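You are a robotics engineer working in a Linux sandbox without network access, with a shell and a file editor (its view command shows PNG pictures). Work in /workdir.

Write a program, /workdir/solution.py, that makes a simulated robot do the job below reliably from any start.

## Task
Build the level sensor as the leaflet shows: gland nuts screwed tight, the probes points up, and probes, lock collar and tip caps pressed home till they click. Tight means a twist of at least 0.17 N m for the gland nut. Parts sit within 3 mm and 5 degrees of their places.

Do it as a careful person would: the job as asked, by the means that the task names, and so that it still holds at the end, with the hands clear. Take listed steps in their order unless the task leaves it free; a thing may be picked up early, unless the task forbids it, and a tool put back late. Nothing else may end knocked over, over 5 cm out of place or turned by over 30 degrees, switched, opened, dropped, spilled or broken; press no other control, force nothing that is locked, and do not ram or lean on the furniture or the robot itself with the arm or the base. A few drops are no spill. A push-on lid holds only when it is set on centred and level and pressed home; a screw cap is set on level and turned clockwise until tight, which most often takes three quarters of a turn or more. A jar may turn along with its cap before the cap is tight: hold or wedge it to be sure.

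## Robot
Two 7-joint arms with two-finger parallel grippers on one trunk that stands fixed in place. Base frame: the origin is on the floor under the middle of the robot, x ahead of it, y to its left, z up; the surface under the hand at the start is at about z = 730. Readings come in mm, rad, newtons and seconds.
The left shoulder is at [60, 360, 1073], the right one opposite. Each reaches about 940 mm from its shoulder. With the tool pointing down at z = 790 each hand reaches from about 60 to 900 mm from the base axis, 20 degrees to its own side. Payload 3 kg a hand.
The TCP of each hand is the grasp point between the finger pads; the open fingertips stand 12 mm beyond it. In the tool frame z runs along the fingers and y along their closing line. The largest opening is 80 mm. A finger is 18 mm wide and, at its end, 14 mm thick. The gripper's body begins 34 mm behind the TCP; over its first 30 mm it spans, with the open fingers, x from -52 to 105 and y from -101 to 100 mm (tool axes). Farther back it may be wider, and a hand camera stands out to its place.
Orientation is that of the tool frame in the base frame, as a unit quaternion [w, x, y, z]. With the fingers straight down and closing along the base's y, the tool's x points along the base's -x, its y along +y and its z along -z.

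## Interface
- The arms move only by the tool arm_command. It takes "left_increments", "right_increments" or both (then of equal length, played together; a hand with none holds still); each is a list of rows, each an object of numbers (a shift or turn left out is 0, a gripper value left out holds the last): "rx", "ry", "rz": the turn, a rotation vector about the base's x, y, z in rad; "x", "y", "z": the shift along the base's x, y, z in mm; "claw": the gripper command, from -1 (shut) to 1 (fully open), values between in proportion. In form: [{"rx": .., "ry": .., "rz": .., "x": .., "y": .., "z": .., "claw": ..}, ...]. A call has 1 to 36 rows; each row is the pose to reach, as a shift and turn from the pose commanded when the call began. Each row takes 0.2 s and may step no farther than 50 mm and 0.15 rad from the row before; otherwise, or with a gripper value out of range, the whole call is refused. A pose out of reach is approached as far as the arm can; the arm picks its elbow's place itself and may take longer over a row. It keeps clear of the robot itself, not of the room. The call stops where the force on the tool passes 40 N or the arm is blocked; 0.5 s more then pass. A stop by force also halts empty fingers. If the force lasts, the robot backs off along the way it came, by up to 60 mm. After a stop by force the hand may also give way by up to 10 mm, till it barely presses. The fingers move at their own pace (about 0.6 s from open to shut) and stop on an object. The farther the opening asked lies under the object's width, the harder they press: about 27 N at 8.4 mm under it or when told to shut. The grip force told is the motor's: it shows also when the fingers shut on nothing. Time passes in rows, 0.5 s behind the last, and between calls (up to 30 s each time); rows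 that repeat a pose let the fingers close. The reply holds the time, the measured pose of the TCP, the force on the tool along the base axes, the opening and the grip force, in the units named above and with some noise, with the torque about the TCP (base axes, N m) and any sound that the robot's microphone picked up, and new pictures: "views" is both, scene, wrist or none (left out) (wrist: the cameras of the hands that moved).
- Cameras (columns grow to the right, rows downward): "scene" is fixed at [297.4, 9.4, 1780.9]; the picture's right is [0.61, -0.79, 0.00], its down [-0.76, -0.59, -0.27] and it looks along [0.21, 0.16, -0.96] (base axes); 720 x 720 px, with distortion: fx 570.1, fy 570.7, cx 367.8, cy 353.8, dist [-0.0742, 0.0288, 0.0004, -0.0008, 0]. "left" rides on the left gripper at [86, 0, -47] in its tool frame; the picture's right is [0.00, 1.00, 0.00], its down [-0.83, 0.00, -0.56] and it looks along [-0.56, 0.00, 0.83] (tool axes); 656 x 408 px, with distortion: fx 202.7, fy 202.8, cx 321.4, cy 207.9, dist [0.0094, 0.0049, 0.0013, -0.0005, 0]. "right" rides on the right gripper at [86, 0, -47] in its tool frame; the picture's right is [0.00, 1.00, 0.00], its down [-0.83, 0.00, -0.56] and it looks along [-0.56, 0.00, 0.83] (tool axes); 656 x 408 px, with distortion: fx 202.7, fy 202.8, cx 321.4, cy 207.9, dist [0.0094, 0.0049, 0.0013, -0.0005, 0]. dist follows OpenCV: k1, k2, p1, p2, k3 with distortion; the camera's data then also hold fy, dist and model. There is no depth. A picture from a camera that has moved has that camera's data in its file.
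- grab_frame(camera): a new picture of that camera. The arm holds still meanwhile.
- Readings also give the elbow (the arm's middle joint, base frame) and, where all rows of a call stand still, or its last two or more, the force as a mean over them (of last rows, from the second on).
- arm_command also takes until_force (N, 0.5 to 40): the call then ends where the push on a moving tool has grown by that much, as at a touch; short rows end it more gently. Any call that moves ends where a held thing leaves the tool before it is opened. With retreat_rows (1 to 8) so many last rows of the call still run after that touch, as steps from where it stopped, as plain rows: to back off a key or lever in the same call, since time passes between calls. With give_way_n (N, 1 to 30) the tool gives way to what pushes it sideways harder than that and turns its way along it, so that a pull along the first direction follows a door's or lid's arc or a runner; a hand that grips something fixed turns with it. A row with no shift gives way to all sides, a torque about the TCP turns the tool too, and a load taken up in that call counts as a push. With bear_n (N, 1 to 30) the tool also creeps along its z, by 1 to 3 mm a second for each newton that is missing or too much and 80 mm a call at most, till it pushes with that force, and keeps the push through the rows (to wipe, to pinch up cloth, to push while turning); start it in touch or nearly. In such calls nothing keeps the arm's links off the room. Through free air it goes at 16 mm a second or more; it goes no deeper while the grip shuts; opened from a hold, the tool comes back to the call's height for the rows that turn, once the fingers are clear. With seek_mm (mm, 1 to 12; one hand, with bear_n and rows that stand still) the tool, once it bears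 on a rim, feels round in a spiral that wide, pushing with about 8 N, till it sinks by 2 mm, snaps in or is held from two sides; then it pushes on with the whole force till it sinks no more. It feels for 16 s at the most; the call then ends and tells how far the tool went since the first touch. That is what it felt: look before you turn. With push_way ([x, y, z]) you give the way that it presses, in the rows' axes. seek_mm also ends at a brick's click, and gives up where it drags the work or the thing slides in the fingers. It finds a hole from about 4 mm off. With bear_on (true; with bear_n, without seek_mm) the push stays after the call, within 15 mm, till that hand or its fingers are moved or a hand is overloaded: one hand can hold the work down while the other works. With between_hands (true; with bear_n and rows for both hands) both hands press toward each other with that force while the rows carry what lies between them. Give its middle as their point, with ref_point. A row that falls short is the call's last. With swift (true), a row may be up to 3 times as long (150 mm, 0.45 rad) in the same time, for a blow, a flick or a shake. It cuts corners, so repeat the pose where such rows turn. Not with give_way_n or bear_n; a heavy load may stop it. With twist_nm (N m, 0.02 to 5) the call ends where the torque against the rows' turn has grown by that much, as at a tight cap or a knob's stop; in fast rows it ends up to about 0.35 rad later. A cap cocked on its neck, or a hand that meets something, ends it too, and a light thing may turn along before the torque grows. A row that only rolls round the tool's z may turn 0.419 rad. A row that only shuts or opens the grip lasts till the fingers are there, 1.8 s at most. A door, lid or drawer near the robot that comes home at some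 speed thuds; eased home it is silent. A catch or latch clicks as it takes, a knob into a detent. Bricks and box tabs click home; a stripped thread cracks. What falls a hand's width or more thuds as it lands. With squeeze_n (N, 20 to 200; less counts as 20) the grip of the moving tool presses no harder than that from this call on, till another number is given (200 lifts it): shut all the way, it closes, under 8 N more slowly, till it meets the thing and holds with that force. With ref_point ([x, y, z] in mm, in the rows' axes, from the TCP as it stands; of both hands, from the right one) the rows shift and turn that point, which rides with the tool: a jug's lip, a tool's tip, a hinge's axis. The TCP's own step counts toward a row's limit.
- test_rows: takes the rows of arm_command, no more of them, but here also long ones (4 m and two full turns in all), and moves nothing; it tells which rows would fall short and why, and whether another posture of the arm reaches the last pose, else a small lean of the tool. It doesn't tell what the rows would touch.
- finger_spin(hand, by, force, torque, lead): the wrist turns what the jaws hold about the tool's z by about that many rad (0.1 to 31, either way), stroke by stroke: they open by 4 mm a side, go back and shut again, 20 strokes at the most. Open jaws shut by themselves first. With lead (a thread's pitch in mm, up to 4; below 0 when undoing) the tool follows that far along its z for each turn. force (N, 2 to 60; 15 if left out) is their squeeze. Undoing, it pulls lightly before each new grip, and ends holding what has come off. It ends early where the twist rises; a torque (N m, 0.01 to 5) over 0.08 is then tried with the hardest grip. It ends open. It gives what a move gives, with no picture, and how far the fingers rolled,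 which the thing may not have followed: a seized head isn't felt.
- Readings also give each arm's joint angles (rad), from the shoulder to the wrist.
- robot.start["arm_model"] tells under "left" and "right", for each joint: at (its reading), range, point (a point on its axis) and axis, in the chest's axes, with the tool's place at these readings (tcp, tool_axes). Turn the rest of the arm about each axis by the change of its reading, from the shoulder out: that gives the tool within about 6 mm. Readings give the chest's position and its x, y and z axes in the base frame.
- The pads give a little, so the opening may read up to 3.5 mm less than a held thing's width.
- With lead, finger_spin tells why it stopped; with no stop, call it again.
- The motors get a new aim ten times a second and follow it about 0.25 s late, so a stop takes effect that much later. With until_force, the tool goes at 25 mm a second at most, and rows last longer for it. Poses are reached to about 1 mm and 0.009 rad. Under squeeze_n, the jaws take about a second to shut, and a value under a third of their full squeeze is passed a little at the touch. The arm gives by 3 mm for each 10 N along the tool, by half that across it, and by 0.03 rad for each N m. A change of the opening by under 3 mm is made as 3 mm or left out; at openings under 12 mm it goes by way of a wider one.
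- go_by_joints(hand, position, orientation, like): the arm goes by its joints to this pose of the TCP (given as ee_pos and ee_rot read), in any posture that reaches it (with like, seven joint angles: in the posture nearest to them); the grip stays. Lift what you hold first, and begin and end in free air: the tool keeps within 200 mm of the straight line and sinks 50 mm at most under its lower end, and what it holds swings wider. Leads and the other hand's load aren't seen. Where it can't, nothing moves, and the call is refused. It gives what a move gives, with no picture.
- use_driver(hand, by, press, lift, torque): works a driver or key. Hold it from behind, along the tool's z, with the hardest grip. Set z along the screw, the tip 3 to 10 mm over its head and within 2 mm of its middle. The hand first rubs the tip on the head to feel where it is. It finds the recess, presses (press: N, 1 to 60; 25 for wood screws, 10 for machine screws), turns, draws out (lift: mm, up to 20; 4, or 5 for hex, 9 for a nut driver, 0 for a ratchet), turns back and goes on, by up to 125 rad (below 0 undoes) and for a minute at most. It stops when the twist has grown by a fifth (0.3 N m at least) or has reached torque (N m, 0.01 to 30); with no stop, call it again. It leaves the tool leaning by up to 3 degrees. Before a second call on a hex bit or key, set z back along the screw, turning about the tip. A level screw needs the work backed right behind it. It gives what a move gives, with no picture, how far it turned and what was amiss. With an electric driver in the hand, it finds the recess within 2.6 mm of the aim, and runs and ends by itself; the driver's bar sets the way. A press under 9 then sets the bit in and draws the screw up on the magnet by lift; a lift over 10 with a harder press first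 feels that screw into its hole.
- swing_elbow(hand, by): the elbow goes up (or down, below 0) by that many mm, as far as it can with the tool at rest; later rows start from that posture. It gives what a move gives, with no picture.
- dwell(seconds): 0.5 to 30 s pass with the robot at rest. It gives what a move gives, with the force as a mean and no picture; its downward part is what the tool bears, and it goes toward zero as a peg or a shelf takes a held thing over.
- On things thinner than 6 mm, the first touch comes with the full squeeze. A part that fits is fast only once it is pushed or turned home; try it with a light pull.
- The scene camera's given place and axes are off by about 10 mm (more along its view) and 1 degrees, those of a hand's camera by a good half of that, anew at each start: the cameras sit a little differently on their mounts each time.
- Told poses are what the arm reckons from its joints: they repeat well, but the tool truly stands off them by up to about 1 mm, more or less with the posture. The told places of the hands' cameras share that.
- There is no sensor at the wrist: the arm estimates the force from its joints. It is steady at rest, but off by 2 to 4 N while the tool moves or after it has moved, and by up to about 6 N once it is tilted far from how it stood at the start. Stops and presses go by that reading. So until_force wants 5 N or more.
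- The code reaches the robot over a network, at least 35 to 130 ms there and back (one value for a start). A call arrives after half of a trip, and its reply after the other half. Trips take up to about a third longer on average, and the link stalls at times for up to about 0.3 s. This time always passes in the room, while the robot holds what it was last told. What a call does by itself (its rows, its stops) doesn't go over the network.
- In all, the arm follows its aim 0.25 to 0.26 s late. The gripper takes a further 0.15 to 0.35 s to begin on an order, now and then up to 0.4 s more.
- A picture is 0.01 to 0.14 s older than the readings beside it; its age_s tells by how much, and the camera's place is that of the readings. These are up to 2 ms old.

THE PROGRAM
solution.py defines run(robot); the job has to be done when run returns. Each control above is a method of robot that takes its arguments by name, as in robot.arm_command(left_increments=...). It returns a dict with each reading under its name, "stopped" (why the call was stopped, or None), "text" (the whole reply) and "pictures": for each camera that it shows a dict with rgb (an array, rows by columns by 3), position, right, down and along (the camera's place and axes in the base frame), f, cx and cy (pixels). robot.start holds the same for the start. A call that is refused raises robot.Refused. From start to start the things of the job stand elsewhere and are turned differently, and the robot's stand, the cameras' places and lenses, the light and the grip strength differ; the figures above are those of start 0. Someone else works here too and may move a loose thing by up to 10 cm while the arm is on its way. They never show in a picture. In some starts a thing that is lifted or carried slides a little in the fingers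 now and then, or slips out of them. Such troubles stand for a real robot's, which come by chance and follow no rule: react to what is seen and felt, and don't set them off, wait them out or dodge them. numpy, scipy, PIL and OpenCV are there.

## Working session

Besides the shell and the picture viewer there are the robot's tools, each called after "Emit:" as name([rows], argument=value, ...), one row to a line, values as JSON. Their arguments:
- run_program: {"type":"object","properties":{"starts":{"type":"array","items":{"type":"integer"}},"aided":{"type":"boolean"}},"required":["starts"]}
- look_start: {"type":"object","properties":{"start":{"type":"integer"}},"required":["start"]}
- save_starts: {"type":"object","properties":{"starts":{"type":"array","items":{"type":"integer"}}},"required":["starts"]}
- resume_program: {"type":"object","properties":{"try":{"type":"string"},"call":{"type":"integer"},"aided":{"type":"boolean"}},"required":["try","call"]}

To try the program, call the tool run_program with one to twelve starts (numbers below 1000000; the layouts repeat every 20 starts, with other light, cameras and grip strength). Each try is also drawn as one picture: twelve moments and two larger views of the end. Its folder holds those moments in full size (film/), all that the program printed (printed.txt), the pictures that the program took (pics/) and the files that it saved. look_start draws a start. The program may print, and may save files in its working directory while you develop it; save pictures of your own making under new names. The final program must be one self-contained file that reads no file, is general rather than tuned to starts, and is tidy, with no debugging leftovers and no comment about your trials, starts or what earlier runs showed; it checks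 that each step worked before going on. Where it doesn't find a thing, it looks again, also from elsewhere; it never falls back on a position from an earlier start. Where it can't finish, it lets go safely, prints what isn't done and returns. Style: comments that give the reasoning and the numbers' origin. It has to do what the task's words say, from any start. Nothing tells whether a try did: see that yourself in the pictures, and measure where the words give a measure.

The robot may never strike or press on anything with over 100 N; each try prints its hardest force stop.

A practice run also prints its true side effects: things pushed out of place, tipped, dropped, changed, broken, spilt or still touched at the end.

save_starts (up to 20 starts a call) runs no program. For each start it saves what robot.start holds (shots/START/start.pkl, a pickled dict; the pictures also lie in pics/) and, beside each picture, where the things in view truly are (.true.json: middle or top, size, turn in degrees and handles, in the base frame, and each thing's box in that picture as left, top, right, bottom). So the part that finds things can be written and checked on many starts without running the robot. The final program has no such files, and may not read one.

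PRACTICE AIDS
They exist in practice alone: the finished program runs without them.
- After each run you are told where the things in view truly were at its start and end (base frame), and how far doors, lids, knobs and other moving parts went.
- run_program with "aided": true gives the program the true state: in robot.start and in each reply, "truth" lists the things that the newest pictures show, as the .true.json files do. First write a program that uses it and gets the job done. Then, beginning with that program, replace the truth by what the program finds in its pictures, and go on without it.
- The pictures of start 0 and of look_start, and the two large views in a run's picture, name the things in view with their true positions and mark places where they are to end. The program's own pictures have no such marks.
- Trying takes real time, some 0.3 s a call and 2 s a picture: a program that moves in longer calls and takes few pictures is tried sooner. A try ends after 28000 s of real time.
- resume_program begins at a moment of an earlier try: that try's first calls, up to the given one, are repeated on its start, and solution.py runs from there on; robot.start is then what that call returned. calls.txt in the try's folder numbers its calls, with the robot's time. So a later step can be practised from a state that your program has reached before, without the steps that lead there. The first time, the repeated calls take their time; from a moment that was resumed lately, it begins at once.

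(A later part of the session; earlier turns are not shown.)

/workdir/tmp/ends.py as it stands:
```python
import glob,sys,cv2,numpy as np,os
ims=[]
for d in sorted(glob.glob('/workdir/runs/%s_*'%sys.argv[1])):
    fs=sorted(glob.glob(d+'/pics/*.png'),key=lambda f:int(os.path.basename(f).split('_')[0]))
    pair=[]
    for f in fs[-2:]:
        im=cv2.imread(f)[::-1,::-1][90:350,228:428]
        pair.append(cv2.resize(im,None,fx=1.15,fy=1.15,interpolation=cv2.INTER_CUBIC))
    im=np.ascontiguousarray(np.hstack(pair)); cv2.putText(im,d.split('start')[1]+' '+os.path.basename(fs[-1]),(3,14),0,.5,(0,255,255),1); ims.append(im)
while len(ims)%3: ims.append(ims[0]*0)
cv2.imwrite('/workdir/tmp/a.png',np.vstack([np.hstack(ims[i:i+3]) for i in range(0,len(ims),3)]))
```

Emit:
run_program(starts=[124,125,126,127,128,129,130,131,132,133,134,135])

```text
start 124: the program ran to its end; ended at 1798 s after 984 calls; force stops 0; side effects: cr black hose b was pushed out of place; picture: runs/035_start124/film.png
truly, at the start (base frame, mm): sensor head middle [625.0, 45.0, 762.0], turned 172.0 degrees; flange gasket middle [493.0, 415.0, 753.0], turned -90.0 degrees; mounting plate middle [565.0, 415.0, 753.0], turned -90.0 degrees; yellow sleeve middle [645.0, -240.0, 800.0], turned -90.0 degrees; red sleeve middle [645.0, -295.0, 800.0], turned -90.0 degrees; green sleeve middle [645.0, -185.0, 800.0], turned -90.0 degrees; spacer bar middle [575.0, -165.0, 755.0], turned -90.0 degrees; gland nut middle [521.0, -56.0, 739.0], turned -13.0 degrees; ground probe middle [639.0, 500.0, 842.0], turned -90.0 degrees; tip cap middle [512.0, -260.0, 745.0], turned -56.0 degrees; gland nut middle [416.0, -162.0, 744.0], turned 76.0 degrees; ground probe middle [639.0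, 450.0, 842.0], turned -90.0 degrees; tip cap middle [430.0, -249.0, 745.0], turned -107.0 degrees; gland nut middle [586.0, -311.0, 748.0], turned -85.0 degrees; ground probe middle [639.0, 400.0, 842.0], turned -90.0 degrees; tip cap middle [628.0, -343.0, 736.0], turned -87.0 degrees
truly, at the end (base frame, mm): sensor head middle [456.0, 122.0, 762.0], turned 179.0 degrees; mounting plate middle [465.0, 122.0, 780.0], turned 0.0 degrees; yellow sleeve middle [511.0, 121.0, 862.0], turned -21.0 degrees; red sleeve middle [465.0, 122.0, 862.0], turned -10.0 degrees; green sleeve middle [420.0, 123.0, 862.0], turned -96.0 degrees; spacer bar middle [466.0, 122.0, 927.0], turned -1.0 degrees; gland nut middle [420.0, 123.0, 792.0], turned -12.0 degrees; ground probe middle [511.0, 121.0, 865.0], turned -93.0 degrees; tip cap middle [465.0, 122.0, 960.0], turned -19.0 degrees; gland nut middle [465.0, 122.0, 792.0], turned -161.0 degrees; ground probe middle [466.0, 122.0, 865.0], turned -151.0 degrees; tip cap middle [420.0, 123.0, 960.0], turned 133.0 degrees; gland nut middle [511.0, 121.0, 792.0], turned -23.0 degrees; ground probe middle [419.0, 123.0, 865.0], turned -139.0 degrees; tip cap middle [511.0, 121.0, 960.0], turned -47.0 degrees; lock collar middle [465.0, 122.0, 938.0], turned 8.0 degrees
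Trying again: the probe slipped out of the fingers.
The level sensor is built.

start 125: the program ran to its end; ended at 1601 s after 945 calls; force stops 0; side effects: none; picture: runs/035_start125/film.png
truly, at the start (base frame, mm): sensor head middle [632.0, 216.0, 762.0], turned 162.0 degrees; flange gasket middle [543.0, 565.0, 753.0], turned -90.0 degrees; mounting plate middle [615.0, 565.0, 753.0], turned -90.0 degrees; yellow sleeve middle [695.0, -90.0, 800.0], turned -90.0 degrees; red sleeve middle [695.0, -145.0, 800.0], turned -90.0 degrees; green sleeve middle [695.0, -35.0, 800.0], turned -90.0 degrees; spacer bar middle [625.0, -15.0, 755.0], turned -90.0 degrees; gland nut middle [759.0, 3.0, 739.0], turned 49.0 degrees; ground probe middle [689.0, 650.0, 842.0], turned -90.0 degrees; tip cap middle [533.0, -115.0, 750.0], turned -90.0 degrees; gland nut middle [575.0, 18.0, 748.0], turned 45.0 degrees; ground probe middle [689.0, 600.0, 842.0], turned -90.0 degrees; tip cap middle [634.0, -157.0, 745.0], turned -90.0 degrees; gland nut middle [487.0, -143.0, 748.0], turned -5.0 degrees; ground probe middle [689.0, 550.0, 842.0], turned -90.0 degrees; tip cap middle [486.0, -56.0, 745.0], turned 92.0 degrees
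truly, at the end (base frame, mm): sensor head middle [510.0, 138.0, 762.0], turned 179.0 degrees; flange gasket middle [520.0, 138.0, 776.0], turned -1.0 degrees; mounting plate middle [520.0, 139.0, 780.0], turned -1.0 degrees; yellow sleeve middle [566.0, 137.0, 862.0], turned -93.0 degrees; red sleeve middle [520.0, 138.0, 862.0], turned 69.0 degrees; green sleeve middle [474.0, 139.0, 862.0], turned -42.0 degrees; spacer bar middle [520.0, 138.0, 927.0], turned -1.0 degrees; gland nut middle [520.0, 138.0, 792.0], turned -10.0 degrees; ground probe middle [566.0, 137.0, 865.0], turned -162.0 degrees; tip cap middle [520.0, 138.0, 960.0], turned -90.0 degrees; gland nut middle [474.0, 139.0, 792.0], turned 91.0 degrees; ground probe middle [520.0, 138.0, 865.0], turned -139.0 degrees; tip cap middle [566.0, 137.0, 960.0], turned -2.0 degrees; gland nut middle [566.0, 137.0, 792.0], turned -21.0 degrees; ground probe middle [474.0, 139.0, 865.0], turned -132.0 degrees; tip cap middle [474.0, 139.0, 960.0], turned 116.0 degrees
Trying again: the gasket slipped out of the fingers.
Trying again: the red sleeve slipped out of the fingers.
The level sensor is built.

start 126: the program ran to its end; ended at 1642 s after 945 calls; force stops 0; side effects: none; picture: runs/035_start126/film.png
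truly, at the start (base frame, mm): sensor head middle [410.0, 139.0, 762.0], turned 84.0 degrees; flange gasket middle [393.0, 465.0, 753.0], turned -90.0 degrees; mounting plate middle [465.0, 465.0, 753.0], turned -90.0 degrees; yellow sleeve middle [545.0, -190.0, 800.0], turned -90.0 degrees; red sleeve middle [545.0, -245.0, 800.0], turned -90.0 degrees; green sleeve middle [545.0, -135.0, 800.0], turned -90.0 degrees; spacer bar middle [475.0, -115.0, 755.0], turned -90.0 degrees; gland nut middle [637.0, -41.0, 739.0], turned 3.0 degrees; ground probe middle [540.0, 550.0, 842.0], turned -90.0 degrees; tip cap middle [363.0, -220.0, 745.0], turned -149.0 degrees; gland nut middle [307.0, -91.0, 739.0], turned 115.0 degrees; ground probe middle [539.0, 500.0, 842.0], turned -90.0 degrees; tip cap middle [480.0, -269.0, 745.0], turned 59.0 degrees; gland nut middle [328.0, -252.0, 748.0], turned -90.0 degrees; ground probe middle [540.0, 450.0, 842.0], turned -90.0 degrees; tip cap middle [514.0, -157.0, 745.0], turned 95.0 degrees
truly, at the end (base frame, mm): sensor head middle [429.0, 114.0, 762.0], turned -1.0 degrees; mounting plate middle [419.0, 115.0, 780.0], turned -1.0 degrees; yellow sleeve middle [373.0, 116.0, 862.0], turned -35.0 degrees; red sleeve middle [419.0, 115.0, 862.0], turned -49.0 degrees; green sleeve middle [465.0, 114.0, 862.0], turned -40.0 degrees; spacer bar middle [420.0, 115.0, 927.0], turned -1.0 degrees; gland nut middle [419.0, 115.0, 792.0], turned -27.0 degrees; ground probe middle [373.0, 116.0, 865.0], turned -151.0 degrees; tip cap middle [465.0, 114.0, 960.0], turned -64.0 degrees; gland nut middle [465.0, 114.0, 792.0], turned 19.0 degrees; ground probe middle [419.0, 114.0, 865.0], turned -151.0 degrees; tip cap middle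 [419.0, 115.0, 960.0], turned -75.0 degrees; gland nut middle [373.0, 116.0, 792.0], turned -130.0 degrees; ground probe middle [465.0, 114.0, 865.0], turned -151.0 degrees; tip cap middle [373.0, 116.0, 960.0], turned 175.0 degrees; lock collar middle [419.0, 115.0, 938.0], turned 64.0 degrees
Trying again: the gland nut on the outer stud did not go in.
The level sensor is built.

start 127: the program ran to its end; ended at 1503 s after 898 calls; force stops 1, the hardest at 40 N; side effects: none; picture: runs/035_start127/film.png
truly, at the start (base frame, mm): sensor head middle [510.0, 305.0, 762.0], turned 70.0 degrees; flange gasket middle [393.0, 565.0, 753.0], turned -90.0 degrees; mounting plate middle [465.0, 565.0, 753.0], turned -90.0 degrees; yellow sleeve middle [545.0, -90.0, 800.0], turned -90.0 degrees; red sleeve middle [545.0, -145.0, 800.0], turned -90.0 degrees; green sleeve middle [545.0, -35.0, 800.0], turned -90.0 degrees; spacer bar middle [475.0, -15.0, 755.0], turned -90.0 degrees; gland nut middle [313.0, -38.0, 739.0], turned -74.0 degrees; ground probe middle [540.0, 650.0, 842.0], turned -90.0 degrees; tip cap middle [354.0, -90.0, 745.0], turned -95.0 degrees; gland nut middle [624.0, -5.0, 739.0], turned -14.0 degrees; ground probe middle [539.0, 600.0, 842.0], turned -90.0 degrees; tip cap middle [507.0, -167.0, 745.0], turned 19.0 degrees; gland nut middle [344.0, -160.0, 748.0], turned 103.0 degrees; ground probe middle [540.0, 550.0, 842.0], turned -90.0 degrees; tip cap middle [574.0, -148.0, 745.0], turned -175.0 degrees
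truly, at the end (base frame, mm): sensor head middle [429.0, 212.0, 762.0], turned -1.0 degrees; flange gasket middle [420.0, 212.0, 776.0], turned -1.0 degrees; mounting plate middle [420.0, 213.0, 780.0], turned -1.0 degrees; yellow sleeve middle [374.0, 213.0, 862.0], turned -37.0 degrees; red sleeve middle [420.0, 212.0, 862.0], turned -41.0 degrees; green sleeve middle [466.0, 212.0, 862.0], turned -61.0 degrees; spacer bar middle [420.0, 212.0, 927.0], turned -1.0 degrees; gland nut middle [466.0, 212.0, 792.0], turned -90.0 degrees; ground probe middle [374.0, 213.0, 865.0], turned 179.0 degrees; tip cap middle [466.0, 212.0, 960.0], turned 1.0 degrees; gland nut middle [420.0, 213.0, 792.0], turned 106.0 degrees; tip cap middle [374.0, 213.0, 960.0], turned 161.0 degrees; gland nut middle [374.0, 213.0, 792.0], turned 120.0 degrees; ground probe middle [466.0, 212.0, 865.0], turned -162.0 degrees; tip cap middle [420.0, 213.0, 960.0], turned -123.0 degrees; lock collar middle [420.0, 213.0, 938.0], turned 97.0 degrees
Trying again: the fingers did not shut on the tip cap.
Trying again: the robot refused a move: it found no way there; nothing moved.
The level sensor is built.

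start 128: the program ran to its end; ended at 1634 s after 923 calls; force stops 0; side effects: none; picture: runs/035_start128/film.png
truly, at the start (base frame, mm): sensor head middle [704.0, 289.0, 762.0], turned -144.0 degrees; flange gasket middle [593.0, 565.0, 753.0], turned -90.0 degrees; mounting plate middle [665.0, 565.0, 753.0], turned -90.0 degrees; yellow sleeve middle [745.0, -90.0, 800.0], turned -90.0 degrees; red sleeve middle [745.0, -145.0, 800.0], turned -90.0 degrees; green sleeve middle [745.0, -35.0, 800.0], turned -90.0 degrees; spacer bar middle [675.0, -15.0, 755.0], turned -90.0 degrees; gland nut middle [562.0, 82.0, 743.0], turned 33.0 degrees; ground probe middle [739.0, 650.0, 842.0], turned -90.0 degrees; tip cap middle [557.0, -82.0, 745.0], turned -140.0 degrees; gland nut middle [623.0, 94.0, 739.0], turned -60.0 degrees; ground probe middle [739.0, 600.0, 842.0], turned -90.0 degrees; tip cap middle [628.0, -37.0, 745.0], turned 119.0 degrees; gland nut middle [514.0, -45.0, 743.0], turned -162.0 degrees; ground probe middle [739.0, 550.0, 842.0], turned -90.0 degrees; tip cap middle [806.0, -52.0, 736.0], turned 6.0 degrees
truly, at the end (base frame, mm): sensor head middle [556.0, 196.0, 762.0], turned 179.0 degrees; flange gasket middle [566.0, 196.0, 776.0], turned -2.0 degrees; mounting plate middle [565.0, 196.0, 780.0], turned 0.0 degrees; yellow sleeve middle [612.0, 196.0, 862.0], turned -80.0 degrees; red sleeve middle [566.0, 196.0, 862.0], turned -81.0 degrees; green sleeve middle [520.0, 197.0, 862.0], turned -41.0 degrees; spacer bar middle [566.0, 196.0, 927.0], turned -1.0 degrees; gland nut middle [566.0, 196.0, 792.0], turned 68.0 degrees; ground probe middle [612.0, 195.0, 865.0], turned -164.0 degrees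; tip cap middle [566.0, 196.0, 960.0], turned -119.0 degrees; gland nut middle [520.0, 197.0, 792.0], turned -87.0 degrees; tip cap middle [520.0, 197.0, 960.0], turned 128.0 degrees; gland nut middle [612.0, 195.0, 792.0], turned 45.0 degrees; ground probe middle [520.0, 197.0, 865.0], turned -163.0 degrees; tip cap middle [612.0, 195.0, 960.0], turned 103.0 degrees; lock collar middle [566.0, 196.0, 938.0], turned -10.0 degrees
Trying again: the sensor head slipped out of the fingers.
Trying again: the left arm found no way to where it has to go.
The level sensor is built.

start 129: the program ran to its end; ended at 1643 s after 949 calls; force stops 0; side effects: none; picture: runs/035_start129/film.png
truly, at the start (base frame, mm): sensor head middle [527.0, 227.0, 762.0], turned -152.0 degrees; flange gasket middle [435.0, 566.0, 753.0], turned -92.0 degrees; mounting plate middle [507.0, 564.0, 753.0], turned -92.0 degrees; yellow sleeve middle [595.0, -90.0, 800.0], turned -90.0 degrees; red sleeve middle [595.0, -145.0, 800.0], turned -90.0 degrees; green sleeve middle [595.0, -35.0, 800.0], turned -90.0 degrees; spacer bar middle [525.0, -15.0, 755.0], turned -90.0 degrees; gland nut middle [374.0, 82.0, 742.0], turned -153.0 degrees; ground probe middle [584.0, 647.0, 842.0], turned -92.0 degrees; tip cap middle [564.0, -110.0, 745.0], turned 178.0 degrees; gland nut middle [376.0, -24.0, 748.0], turned 137.0 degrees; ground probe middle [583.0, 597.0, 842.0], turned -92.0 degrees; tip cap middle [456.0, -186.0, 736.0], turned -91.0 degrees; gland nut middle [508.0, -143.0, 748.0], turned 17.0 degrees; ground probe middle [582.0, 547.0, 842.0], turned -92.0 degrees; tip cap middle [489.0, -64.0, 745.0], turned 94.0 degrees
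truly, at the end (base frame, mm): sensor head middle [413.0, 218.0, 762.0], turned 176.0 degrees; flange gasket middle [422.0, 217.0, 776.0], turned -4.0 degrees; mounting plate middle [423.0, 217.0, 780.0], turned -4.0 degrees; yellow sleeve middle [468.0, 214.0, 862.0], turned -35.0 degrees; red sleeve middle [422.0, 217.0, 862.0], turned -35.0 degrees; green sleeve middle [376.0, 220.0, 862.0], turned -57.0 degrees; spacer bar middle [422.0, 217.0, 927.0], turned -4.0 degrees; gland nut middle [376.0, 220.0, 792.0], turned 63.0 degrees; ground probe middle [468.0, 214.0, 865.0], turned 174.0 degrees; tip cap middle [468.0, 214.0, 960.0], turned -27.0 degrees; gland nut middle [422.0, 217.0, 792.0], turned 179.0 degrees; ground probe middle [422.0, 217.0, 865.0], turned -156.0 degrees; tip cap middle [422.0, 217.0, 960.0], turned -154.0 degrees; gland nut middle [468.0, 214.0, 792.0], turned 60.0 degrees; ground probe middle [376.0, 220.0, 865.0], turned -168.0 degrees; tip cap middle [376.0, 220.0, 960.0], turned -136.0 degrees
The level sensor is built.

start 130: the program ran to its end; ended at 1889 s after 1099 calls; force stops 0; side effects: none; picture: runs/035_start130/film.png
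truly, at the start (base frame, mm): sensor head middle [565.0, 301.0, 762.0], turned 53.0 degrees; flange gasket middle [449.0, 564.0, 753.0], turned -90.0 degrees; mounting plate middle [521.0, 564.0, 753.0], turned -90.0 degrees; yellow sleeve middle [595.0, -90.0, 800.0], turned -90.0 degrees; red sleeve middle [595.0, -145.0, 800.0], turned -90.0 degrees; green sleeve middle [595.0, -35.0, 800.0], turned -90.0 degrees; spacer bar middle [525.0, -15.0, 755.0], turned -90.0 degrees; gland nut middle [463.0, 80.0, 744.0], turned 96.0 degrees; ground probe middle [595.0, 649.0, 842.0], turned -90.0 degrees; tip cap middle [627.0, -109.0, 745.0], turned 32.0 degrees; gland nut middle [418.0, 88.0, 739.0], turned -177.0 degrees; ground probe middle [595.0, 599.0, 842.0], turned -90.0 degrees; tip cap middle [481.0, -66.0, 745.0], turned -159.0 degrees; gland nut middle [398.0, -172.0, 748.0], turned -30.0 degrees; ground probe middle [595.0, 549.0, 842.0], turned -90.0 degrees; tip cap middle [548.0, -179.0, 745.0], turned -165.0 degrees
truly, at the end (base frame, mm): sensor head middle [426.0, 215.0, 762.0], turned -2.0 degrees; flange gasket middle [417.0, 215.0, 776.0], turned -1.0 degrees; mounting plate middle [416.0, 215.0, 780.0], turned -1.0 degrees; yellow sleeve middle [371.0, 217.0, 862.0], turned -51.0 degrees; red sleeve middle [417.0, 215.0, 862.0], turned -36.0 degrees; green sleeve middle [463.0, 214.0, 862.0], turned -62.0 degrees; spacer bar middle [417.0, 215.0, 927.0], turned -2.0 degrees; gland nut middle [417.0, 215.0, 792.0], turned 127.0 degrees; ground probe middle [371.0, 217.0, 865.0], turned 47.0 degrees; tip cap middle [417.0, 215.0, 960.0], turned -115.0 degrees; gland nut middle [463.0, 214.0, 792.0], turned 141.0 degrees; ground probe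 middle [417.0, 215.0, 865.0], turned -140.0 degrees; tip cap middle [463.0, 214.0, 960.0], turned -59.0 degrees; gland nut middle [371.0, 217.0, 792.0], turned -65.0 degrees; ground probe middle [463.0, 214.0, 865.0], turned -163.0 degrees; tip cap middle [371.0, 217.0, 960.0], turned 172.0 degrees
Trying again: the probe slipped out of the fingers.
Trying again: the probe slipped out of the fingers.
Trying again: the probe on the outer stud did not click.
Trying again: the probe on the outer stud did not click.
Trying again: the probe on the outer stud did not click.
The level sensor is built.

start 131: the program ran to its end; ended at 1525 s after 842 calls; force stops 0; side effects: none; picture: runs/035_start131/film.png
truly, at the start (base frame, mm): sensor head middle [639.0, 162.0, 762.0], turned -38.0 degrees; flange gasket middle [493.0, 515.0, 753.0], turned -90.0 degrees; mounting plate middle [565.0, 515.0, 753.0], turned -90.0 degrees; yellow sleeve middle [645.0, -140.0, 800.0], turned -90.0 degrees; red sleeve middle [645.0, -195.0, 800.0], turned -90.0 degrees; green sleeve middle [645.0, -85.0, 800.0], turned -90.0 degrees; spacer bar middle [575.0, -65.0, 755.0], turned -90.0 degrees; gland nut middle [506.0, -7.0, 748.0], turned -37.0 degrees; ground probe middle [639.0, 600.0, 842.0], turned -90.0 degrees; tip cap middle [535.0, -153.0, 745.0], turned -30.0 degrees; gland nut middle [446.0, -34.0, 748.0], turned 112.0 degrees; ground probe middle [639.0, 550.0, 842.0], turned -90.0 degrees; tip cap middle [384.0, -176.0, 736.0], turned 162.0 degrees; gland nut middle [695.0, -161.0, 744.0], turned -21.0 degrees; ground probe middle [639.0, 500.0, 842.0], turned -90.0 degrees; tip cap middle [622.0, -252.0, 736.0], turned 153.0 degrees
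truly, at the end (base frame, mm): sensor head middle [482.0, 173.0, 762.0], turned 0.0 degrees; mounting plate middle [473.0, 173.0, 780.0], turned 1.0 degrees; yellow sleeve middle [427.0, 173.0, 862.0], turned -31.0 degrees; red sleeve middle [473.0, 173.0, 862.0], turned -31.0 degrees; green sleeve middle [518.0, 174.0, 862.0], turned -114.0 degrees; spacer bar middle [473.0, 174.0, 927.0], turned 1.0 degrees; gland nut middle [519.0, 174.0, 792.0], turned -5.0 degrees; ground probe middle [427.0, 173.0, 865.0], turned -131.0 degrees; tip cap middle [519.0, 174.0, 960.0], turned -43.0 degrees; gland nut middle [473.0, 173.0, 792.0], turned 86.0 degrees; ground probe middle [473.0, 173.0, 865.0], turned -136.0 degrees; tip cap middle [473.0, 173.0, 960.0], turned 153.0 degrees; gland nut middle [427.0, 173.0, 792.0], turned -74.0 degrees; ground probe middle [519.0, 174.0, 865.0], turned -161.0 degrees; tip cap middle [427.0, 173.0, 960.0], turned 158.0 degrees; lock collar middle [473.0, 173.0, 938.0], turned 6.0 degrees
The level sensor is built.

start 132: the program ran to its end; ended at 1711 s after 1012 calls; force stops 0; side effects: none; picture: runs/035_start132/film.png
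truly, at the start (base frame, mm): sensor head middle [572.0, 372.0, 762.0], turned -57.0 degrees; flange gasket middle [443.0, 615.0, 753.0], turned -90.0 degrees; mounting plate middle [515.0, 615.0, 753.0], turned -90.0 degrees; yellow sleeve middle [595.0, -40.0, 800.0], turned -90.0 degrees; red sleeve middle [595.0, -95.0, 800.0], turned -90.0 degrees; green sleeve middle [595.0, 15.0, 800.0], turned -90.0 degrees; spacer bar middle [525.0, 35.0, 755.0], turned -90.0 degrees; gland nut middle [402.0, 129.0, 744.0], turned 145.0 degrees; ground probe middle [590.0, 700.0, 842.0], turned -90.0 degrees; tip cap middle [495.0, -47.0, 745.0], turned -15.0 degrees; gland nut middle [452.0, 143.0, 739.0], turned -135.0 degrees; ground probe middle [590.0, 650.0, 842.0], turned -90.0 degrees; tip cap middle [387.0, -57.0, 745.0], turned -30.0 degrees; gland nut middle [644.0, -126.0, 744.0], turned -166.0 degrees; ground probe middle [590.0, 600.0, 842.0], turned -90.0 degrees; tip cap middle [645.0, -76.0, 736.0], turned 24.0 degrees
truly, at the end (base frame, mm): sensor head middle [426.0, 247.0, 762.0], turned 0.0 degrees; flange gasket middle [416.0, 247.0, 776.0], turned 0.0 degrees; mounting plate middle [417.0, 247.0, 780.0], turned 1.0 degrees; yellow sleeve middle [371.0, 247.0, 862.0], turned -39.0 degrees; red sleeve middle [416.0, 247.0, 862.0], turned -39.0 degrees; green sleeve middle [462.0, 247.0, 862.0], turned -49.0 degrees; spacer bar middle [416.0, 247.0, 927.0], turned 0.0 degrees; gland nut middle [416.0, 247.0, 792.0], turned 177.0 degrees; ground probe middle [370.0, 247.0, 865.0], turned -179.0 degrees; tip cap middle [462.0, 247.0, 960.0], turned -68.0 degrees; gland nut middle [462.0, 247.0, 792.0], turned -121.0 degrees; tip cap middle [416.0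, 247.0, 960.0], turned 58.0 degrees; gland nut middle [370.0, 247.0, 792.0], turned 139.0 degrees; ground probe middle [462.0, 247.0, 865.0], turned -168.0 degrees; tip cap middle [370.0, 247.0, 960.0], turned -71.0 degrees; lock collar middle [416.0, 247.0, 938.0], turned 19.0 degrees
Trying again: the tip cap was hard to get at.
Trying again: the tip cap was hard to get at.
The level sensor is built.

start 133: the program ran to its end; ended at 1627 s after 963 calls; force stops 0; side effects: none; picture: runs/035_start133/film.png
truly, at the start (base frame, mm): sensor head middle [514.0, 194.0, 762.0], turned 3.0 degrees; flange gasket middle [393.0, 515.0, 753.0], turned -90.0 degrees; mounting plate middle [465.0, 515.0, 753.0], turned -90.0 degrees; yellow sleeve middle [545.0, -140.0, 800.0], turned -90.0 degrees; red sleeve middle [545.0, -195.0, 800.0], turned -90.0 degrees; green sleeve middle [545.0, -85.0, 800.0], turned -90.0 degrees; spacer bar middle [475.0, -65.0, 755.0], turned -90.0 degrees; gland nut middle [421.0, -81.0, 748.0], turned 0.0 degrees; ground probe middle [539.0, 600.0, 842.0], turned -90.0 degrees; tip cap middle [415.0, -161.0, 745.0], turned 80.0 degrees; gland nut middle [434.0, -10.0, 748.0], turned 9.0 degrees; ground probe middle [539.0, 550.0, 842.0], turned -90.0 degrees; tip cap middle [443.0, -239.0, 740.0], turned -91.0 degrees; gland nut middle [339.0, -199.0, 748.0], turned 150.0 degrees; ground probe middle [539.0, 500.0, 842.0], turned -90.0 degrees; tip cap middle [604.0, -112.0, 736.0], turned -9.0 degrees
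truly, at the end (base frame, mm): sensor head middle [431.0, 174.0, 762.0], turned -3.0 degrees; flange gasket middle [422.0, 174.0, 776.0], turned -3.0 degrees; mounting plate middle [422.0, 174.0, 780.0], turned -3.0 degrees; yellow sleeve middle [376.0, 177.0, 862.0], turned -42.0 degrees; red sleeve middle [422.0, 174.0, 862.0], turned -34.0 degrees; green sleeve middle [467.0, 172.0, 862.0], turned -33.0 degrees; spacer bar middle [421.0, 174.0, 927.0], turned -3.0 degrees; gland nut middle [421.0, 175.0, 792.0], turned -63.0 degrees; ground probe middle [375.0, 177.0, 865.0], turned -164.0 degrees; tip cap middle [467.0, 172.0, 960.0], turned -62.0 degrees; gland nut middle [467.0, 172.0, 792.0], turned 57.0 degrees; ground probe middle [421.0, 175.0, 865.0], turned -164.0 degrees; tip cap middle [376.0, 177.0, 960.0], turned -48.0 degrees; gland nut middle [376.0, 177.0, 792.0], turned 150.0 degrees; ground probe middle [467.0, 172.0, 865.0], turned -122.0 degrees; tip cap middle [421.0, 175.0, 960.0], turned 134.0 degrees
Trying again: the tip cap slipped out of the fingers.
The level sensor is built.

start 134: the program ran to its end; ended at 1644 s after 919 calls; force stops 1, the hardest at 40 N; side effects: none; picture: runs/035_start134/film.png
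truly, at the start (base frame, mm): sensor head middle [699.0, 207.0, 762.0], turned -169.0 degrees; flange gasket middle [549.0, 471.0, 753.0], turned -92.0 degrees; mounting plate middle [621.0, 468.0, 753.0], turned -92.0 degrees; yellow sleeve middle [695.0, -190.0, 800.0], turned -90.0 degrees; red sleeve middle [695.0, -245.0, 800.0], turned -90.0 degrees; green sleeve middle [695.0, -135.0, 800.0], turned -90.0 degrees; spacer bar middle [625.0, -115.0, 755.0], turned -90.0 degrees; gland nut middle [525.0, -97.0, 748.0], turned 25.0 degrees; ground probe middle [699.0, 550.0, 842.0], turned -92.0 degrees; tip cap middle [601.0, -192.0, 745.0], turned 17.0 degrees; gland nut middle [545.0, -18.0, 743.0], turned -140.0 degrees; ground probe middle [697.0, 500.0, 842.0], turned -92.0 degrees; tip cap middle [457.0, -204.0, 736.0], turned -176.0 degrees; gland nut middle [690.0, -292.0, 743.0], turned -15.0 degrees; ground probe middle [695.0, 451.0, 842.0], turned -92.0 degrees; tip cap middle [636.0, -278.0, 745.0], turned 108.0 degrees
truly, at the end (base frame, mm): sensor head middle [511.0, 138.0, 762.0], turned -180.0 degrees; mounting plate middle [520.0, 138.0, 780.0], turned 1.0 degrees; yellow sleeve middle [566.0, 138.0, 862.0], turned -80.0 degrees; red sleeve middle [521.0, 138.0, 862.0], turned -34.0 degrees; green sleeve middle [474.0, 138.0, 862.0], turned -34.0 degrees; spacer bar middle [521.0, 138.0, 927.0], turned 0.0 degrees; gland nut middle [520.0, 138.0, 792.0], turned 32.0 degrees; ground probe middle [566.0, 138.0, 865.0], turned -153.0 degrees; tip cap middle [474.0, 138.0, 960.0], turned -113.0 degrees; gland nut middle [474.0, 138.0, 792.0], turned -141.0 degrees; tip cap middle [566.0, 138.0, 960.0], turned -53.0 degrees; gland nut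 middle [566.0, 138.0, 792.0], turned -56.0 degrees; ground probe middle [474.0, 138.0, 865.0], turned -133.0 degrees; tip cap middle [520.0, 138.0, 960.0], turned -100.0 degrees; lock collar middle [520.0, 138.0, 938.0], turned 157.0 degrees
Trying again: the tip cap slipped out of the fingers.
The level sensor is built.

start 135: the program ran to its end; ended at 1825 s after 1109 calls; force stops 0; side effects: none; picture: runs/035_start135/film.png
truly, at the start (base frame, mm): sensor head middle [648.0, 229.0, 762.0], turned 40.0 degrees; flange gasket middle [543.0, 465.0, 753.0], turned -90.0 degrees; mounting plate middle [615.0, 465.0, 753.0], turned -90.0 degrees; yellow sleeve middle [695.0, -190.0, 800.0], turned -90.0 degrees; red sleeve middle [695.0, -245.0, 800.0], turned -90.0 degrees; green sleeve middle [695.0, -135.0, 800.0], turned -90.0 degrees; spacer bar middle [625.0, -115.0, 755.0], turned -90.0 degrees; gland nut middle [456.0, -41.0, 739.0], turned 98.0 degrees; ground probe middle [689.0, 550.0, 842.0], turned -90.0 degrees; tip cap middle [589.0, -217.0, 745.0], turned 17.0 degrees; gland nut middle [734.0, -134.0, 748.0], turned 23.0 degrees; ground probe middle [689.0, 500.0, 842.0], turned -90.0 degrees; tip cap middle [754.0, -208.0, 736.0], turned 13.0 degrees; gland nut middle [491.0, -173.0, 748.0], turned -15.0 degrees; ground probe middle [689.0, 450.0, 842.0], turned -90.0 degrees; tip cap middle [622.0, -235.0, 745.0], turned -56.0 degrees
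truly, at the end (base frame, mm): sensor head middle [529.0, 139.0, 762.0], turned 1.0 degrees; flange gasket middle [519.0, 139.0, 776.0], turned 1.0 degrees; mounting plate middle [520.0, 140.0, 780.0], turned 1.0 degrees; yellow sleeve middle [473.0, 138.0, 862.0], turned -19.0 degrees; red sleeve middle [519.0, 139.0, 862.0], turned -19.0 degrees; green sleeve middle [565.0, 140.0, 862.0], turned -122.0 degrees; spacer bar middle [519.0, 139.0, 927.0], turned 1.0 degrees; gland nut middle [566.0, 140.0, 792.0], turned 9.0 degrees; ground probe middle [520.0, 139.0, 865.0], turned -138.0 degrees; tip cap middle [566.0, 140.0, 960.0], turned -93.0 degrees; gland nut middle [474.0, 138.0, 792.0], turned -32.0 degrees; ground probe middle [474.0, 138.0, 865.0], turned -92.0 degrees; tip cap middle [474.0, 138.0, 960.0], turned -10.0 degrees; gland nut middle [520.0, 139.0, 792.0], turned 21.0 degrees; ground probe middle [566.0, 140.0, 865.0], turned -160.0 degrees; tip cap middle [520.0, 139.0, 960.0], turned 113.0 degrees
Trying again: the gland nut slipped out of the fingers.
Trying again: the gland nut was hard to get at.
Trying again: the probe in the middle did not click.
Trying again: the probe hangs askew in the fingers.
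Trying again: the red sleeve slipped out of the fingers.
The level sensor is built.
```

```bash
cd /workdir
python tmp/ends.py 035; ls runs/035_start124/film
```

```text
00_0s.png
01_41s.png
02_85s.png
03_124s.png
04_172s.png
05_244s.png
06_440s.png
07_793s.png
08_1141s.png
09_1333s.png
10_1561s.png
11_1798s.png
```

View /workdir/tmp/a.png

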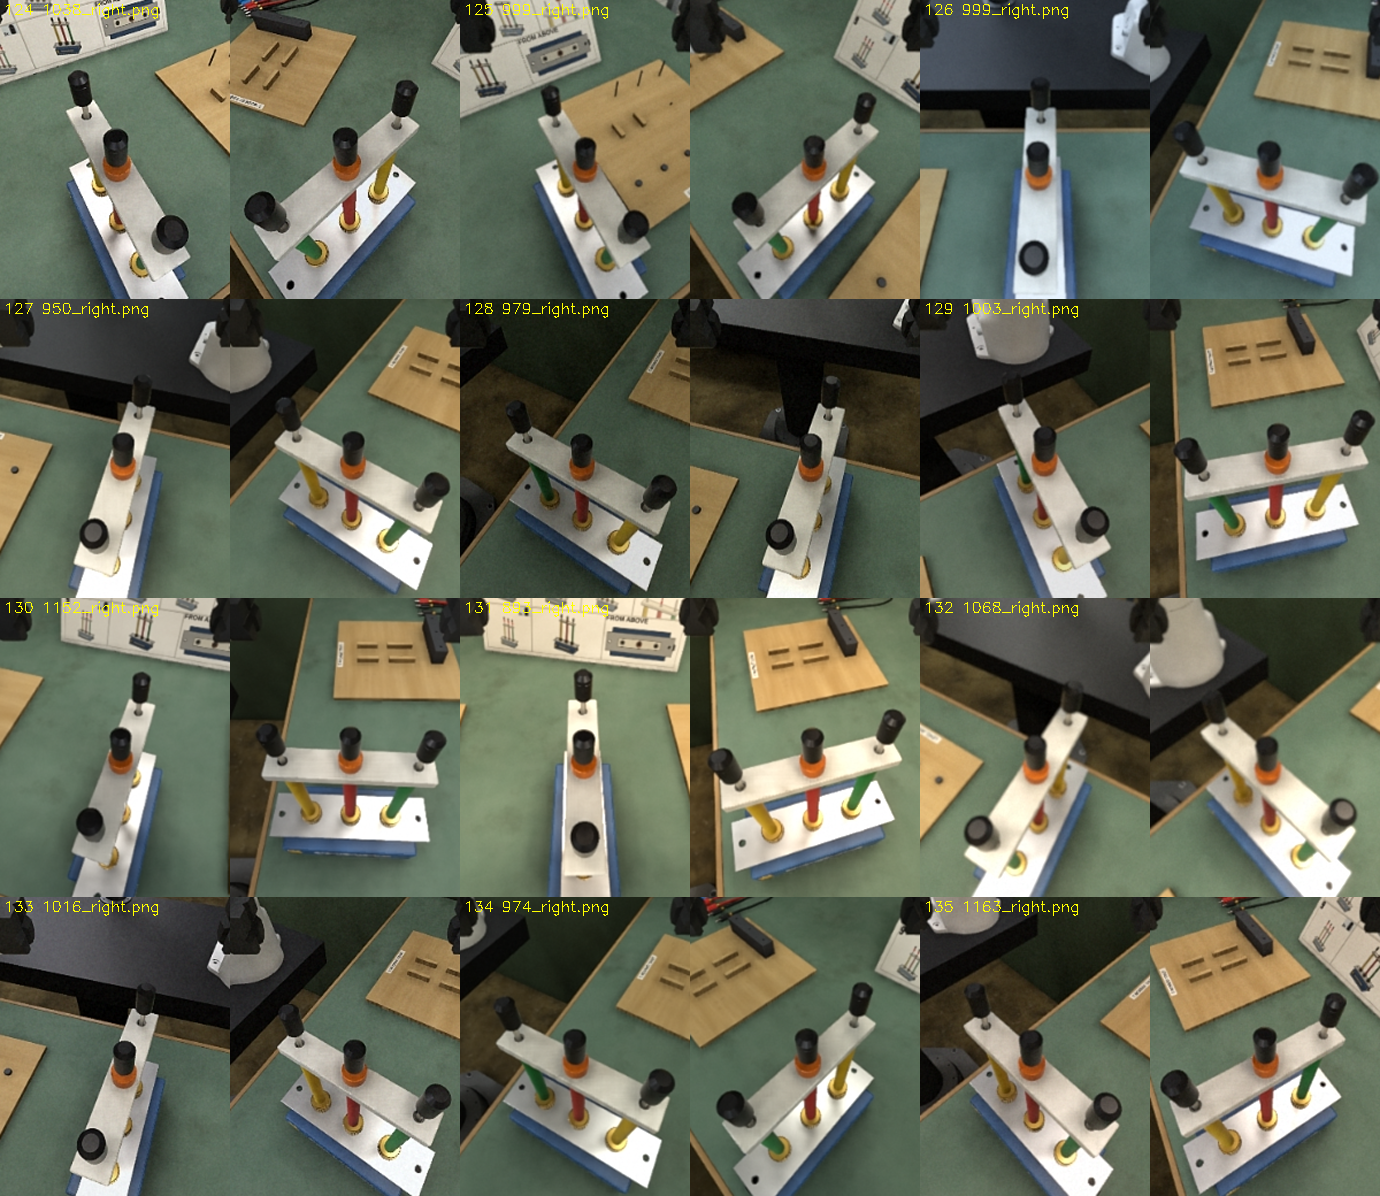

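View /workdir/runs/035_start124/film.png

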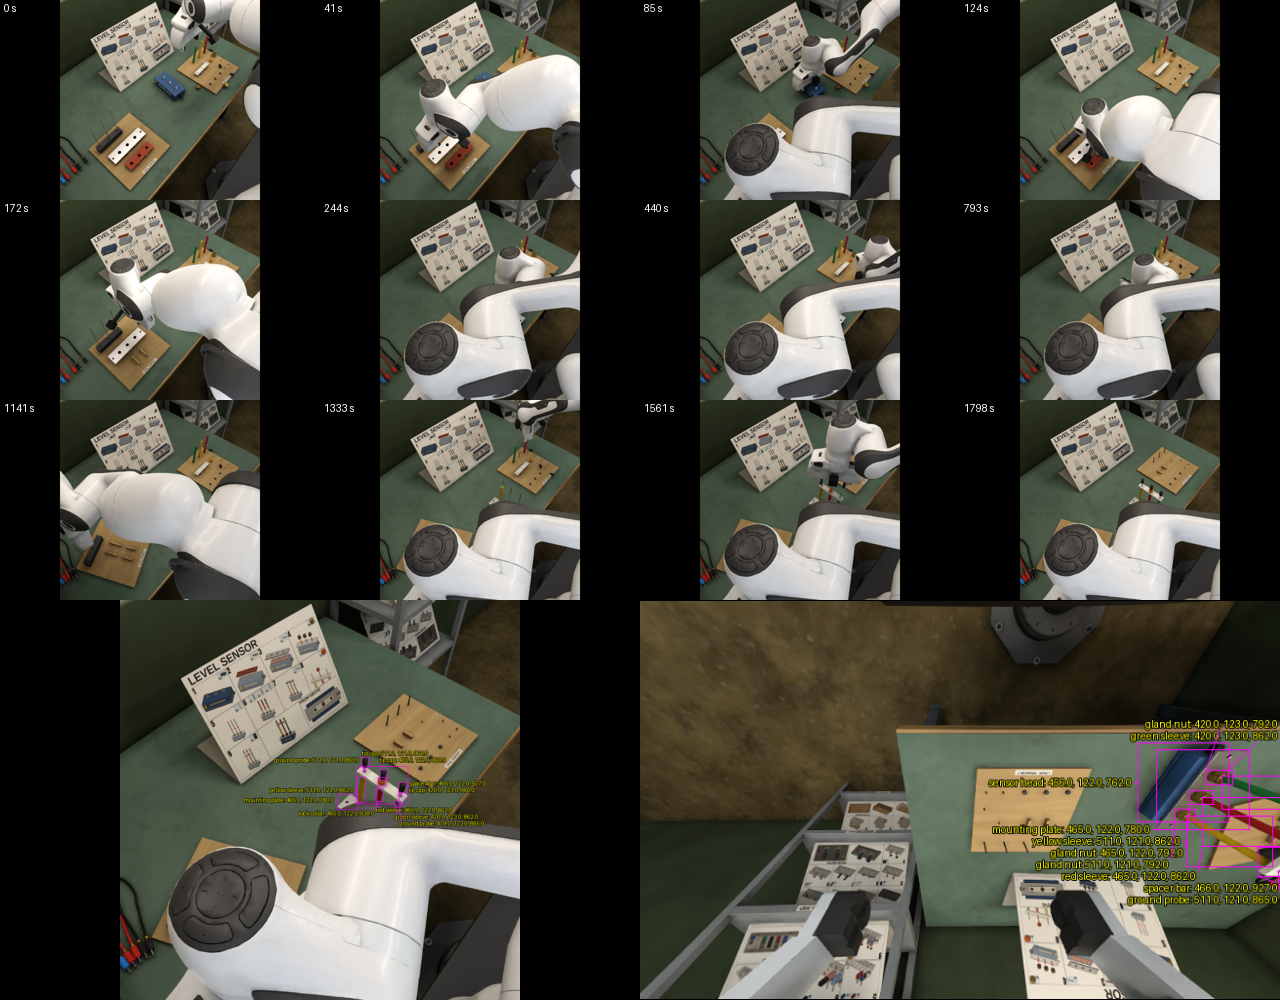

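```bash
cd /workdir && awk '$2>1040 && $2<1230 && $4=="grab_frame" {printf "%s@%s ", $1, $2}' runs/035_start124/calls.txt; echo; cat tmp/strip.py; ls runs/035_start124/pics/*left.png | sed 's/.*\///; s/_left.png//' | sort -n | awk '$1>500 && $1<720' | tr '\n' ' '
```

```text
475@1046.6 489@1064.0 493@1067.6 499@1074.8 503@1080.0 506@1083.4 509@1091.2 512@1098.1 515@1099.5 518@1106.7 521@1114.4 526@1123.6 530@1127.6 533@1135.5 537@1141.2 540@1144.7 543@1148.1 547@1153.0 550@1156.4 554@1163.9 557@1166.3 564@1175.2 569@1181.5 574@1190.2 577@1193.6 580@1199.2 583@1202.5 586@1205.9 592@1211.6 602@1226.2 
import cv2,numpy as np,glob,os,sys,json
d=glob.glob('/workdir/runs/%s*'%sys.argv[1])[0]; lo,hi=int(sys.argv[2]),int(sys.argv[3])
fs=sorted(glob.glob(d+'/pics/*.png'),key=lambda f:int(os.path.basename(f).split('_')[0]))
fs=[f for f in fs if lo<=int(os.path.basename(f).split('_')[0])<=hi][:20]
ims=[]
for f in fs:
    j=json.load(open(f[:-3]+'json')); print(os.path.basename(f),np.round(j['position']),np.round(j['along'],2))
    im=np.ascontiguousarray(cv2.imread(f)[::-1,::-1][30:400,108:548]); im=cv2.resize(im,(352,296)); cv2.putText(im,os.path.basename(f),(3,14),0,.5,(0,255,255),1); ims.append(im)
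while len(ims)%4: ims.append(ims[0]*0)
cv2.imwrite('/workdir/tmp/a.png',np.vstack([np.hstack(ims[i:i+4]) for i in range(0,len(ims),4)]))
503 508 511 514 521 535 545 549 553 556 559 562 565 568 573 577 580 585 588 591 595 598 602 612 617 622 625 628 632 635 641 651 665 668 
```

```bash
cd /workdir && python tmp/strip.py 035_start124 562 665
```

```text
562_left.png [732. 576. 870.] [-0.01  0.56 -0.83]
565_left.png [754. 648. 912.] [-0.01  0.01 -1.  ]
568_left.png [633. 572. 818.] [-0.    0.56 -0.83]
573_left.png [676. 652. 864.] [-0.01  0.02 -1.  ]
577_left.png [809. 646. 858.] [ 0.    0.01 -1.  ]
580_left.png [788. 569. 776.] [ 0.22  0.83 -0.51]
585_left.png [ 626.  443. 1006.] [ 0.15  0.54 -0.83]
588_left.png [ 582.  502. 1005.] [ 0.56  0.   -0.83]
591_left.png [ 628.  560. 1006.] [ 0.15 -0.54 -0.83]
595_left.png [ 449.  180. 1067.] [ 0.15 -0.54 -0.83]
598_left.png [ 519.  152. 1067.] [-0.49 -0.28 -0.83]
602_left.png [ 339.  377. 1157.] [ 0.57 -0.01 -0.82]
605_right.png [ 339. -173. 1156.] [ 0.57 -0.   -0.82]
612_left.png [ 596.  529. 1034.] [ 0.56  0.   -0.83]
617_left.png [ 630.  428. 1027.] [ 0.14  0.54 -0.83]
622_left.png [ 630.  633. 1034.] [ 0.14 -0.55 -0.83]
625_left.png [ 709.  561. 1034.] [-0.48 -0.28 -0.83]
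628_left.png [ 687.  607. 1006.] [-0.48 -0.28 -0.83]
632_left.png [ 618.  635. 1006.] [ 0.15 -0.55 -0.82]
635_left.png [ 573.  577. 1006.] [ 0.56 -0.01 -0.83]
```

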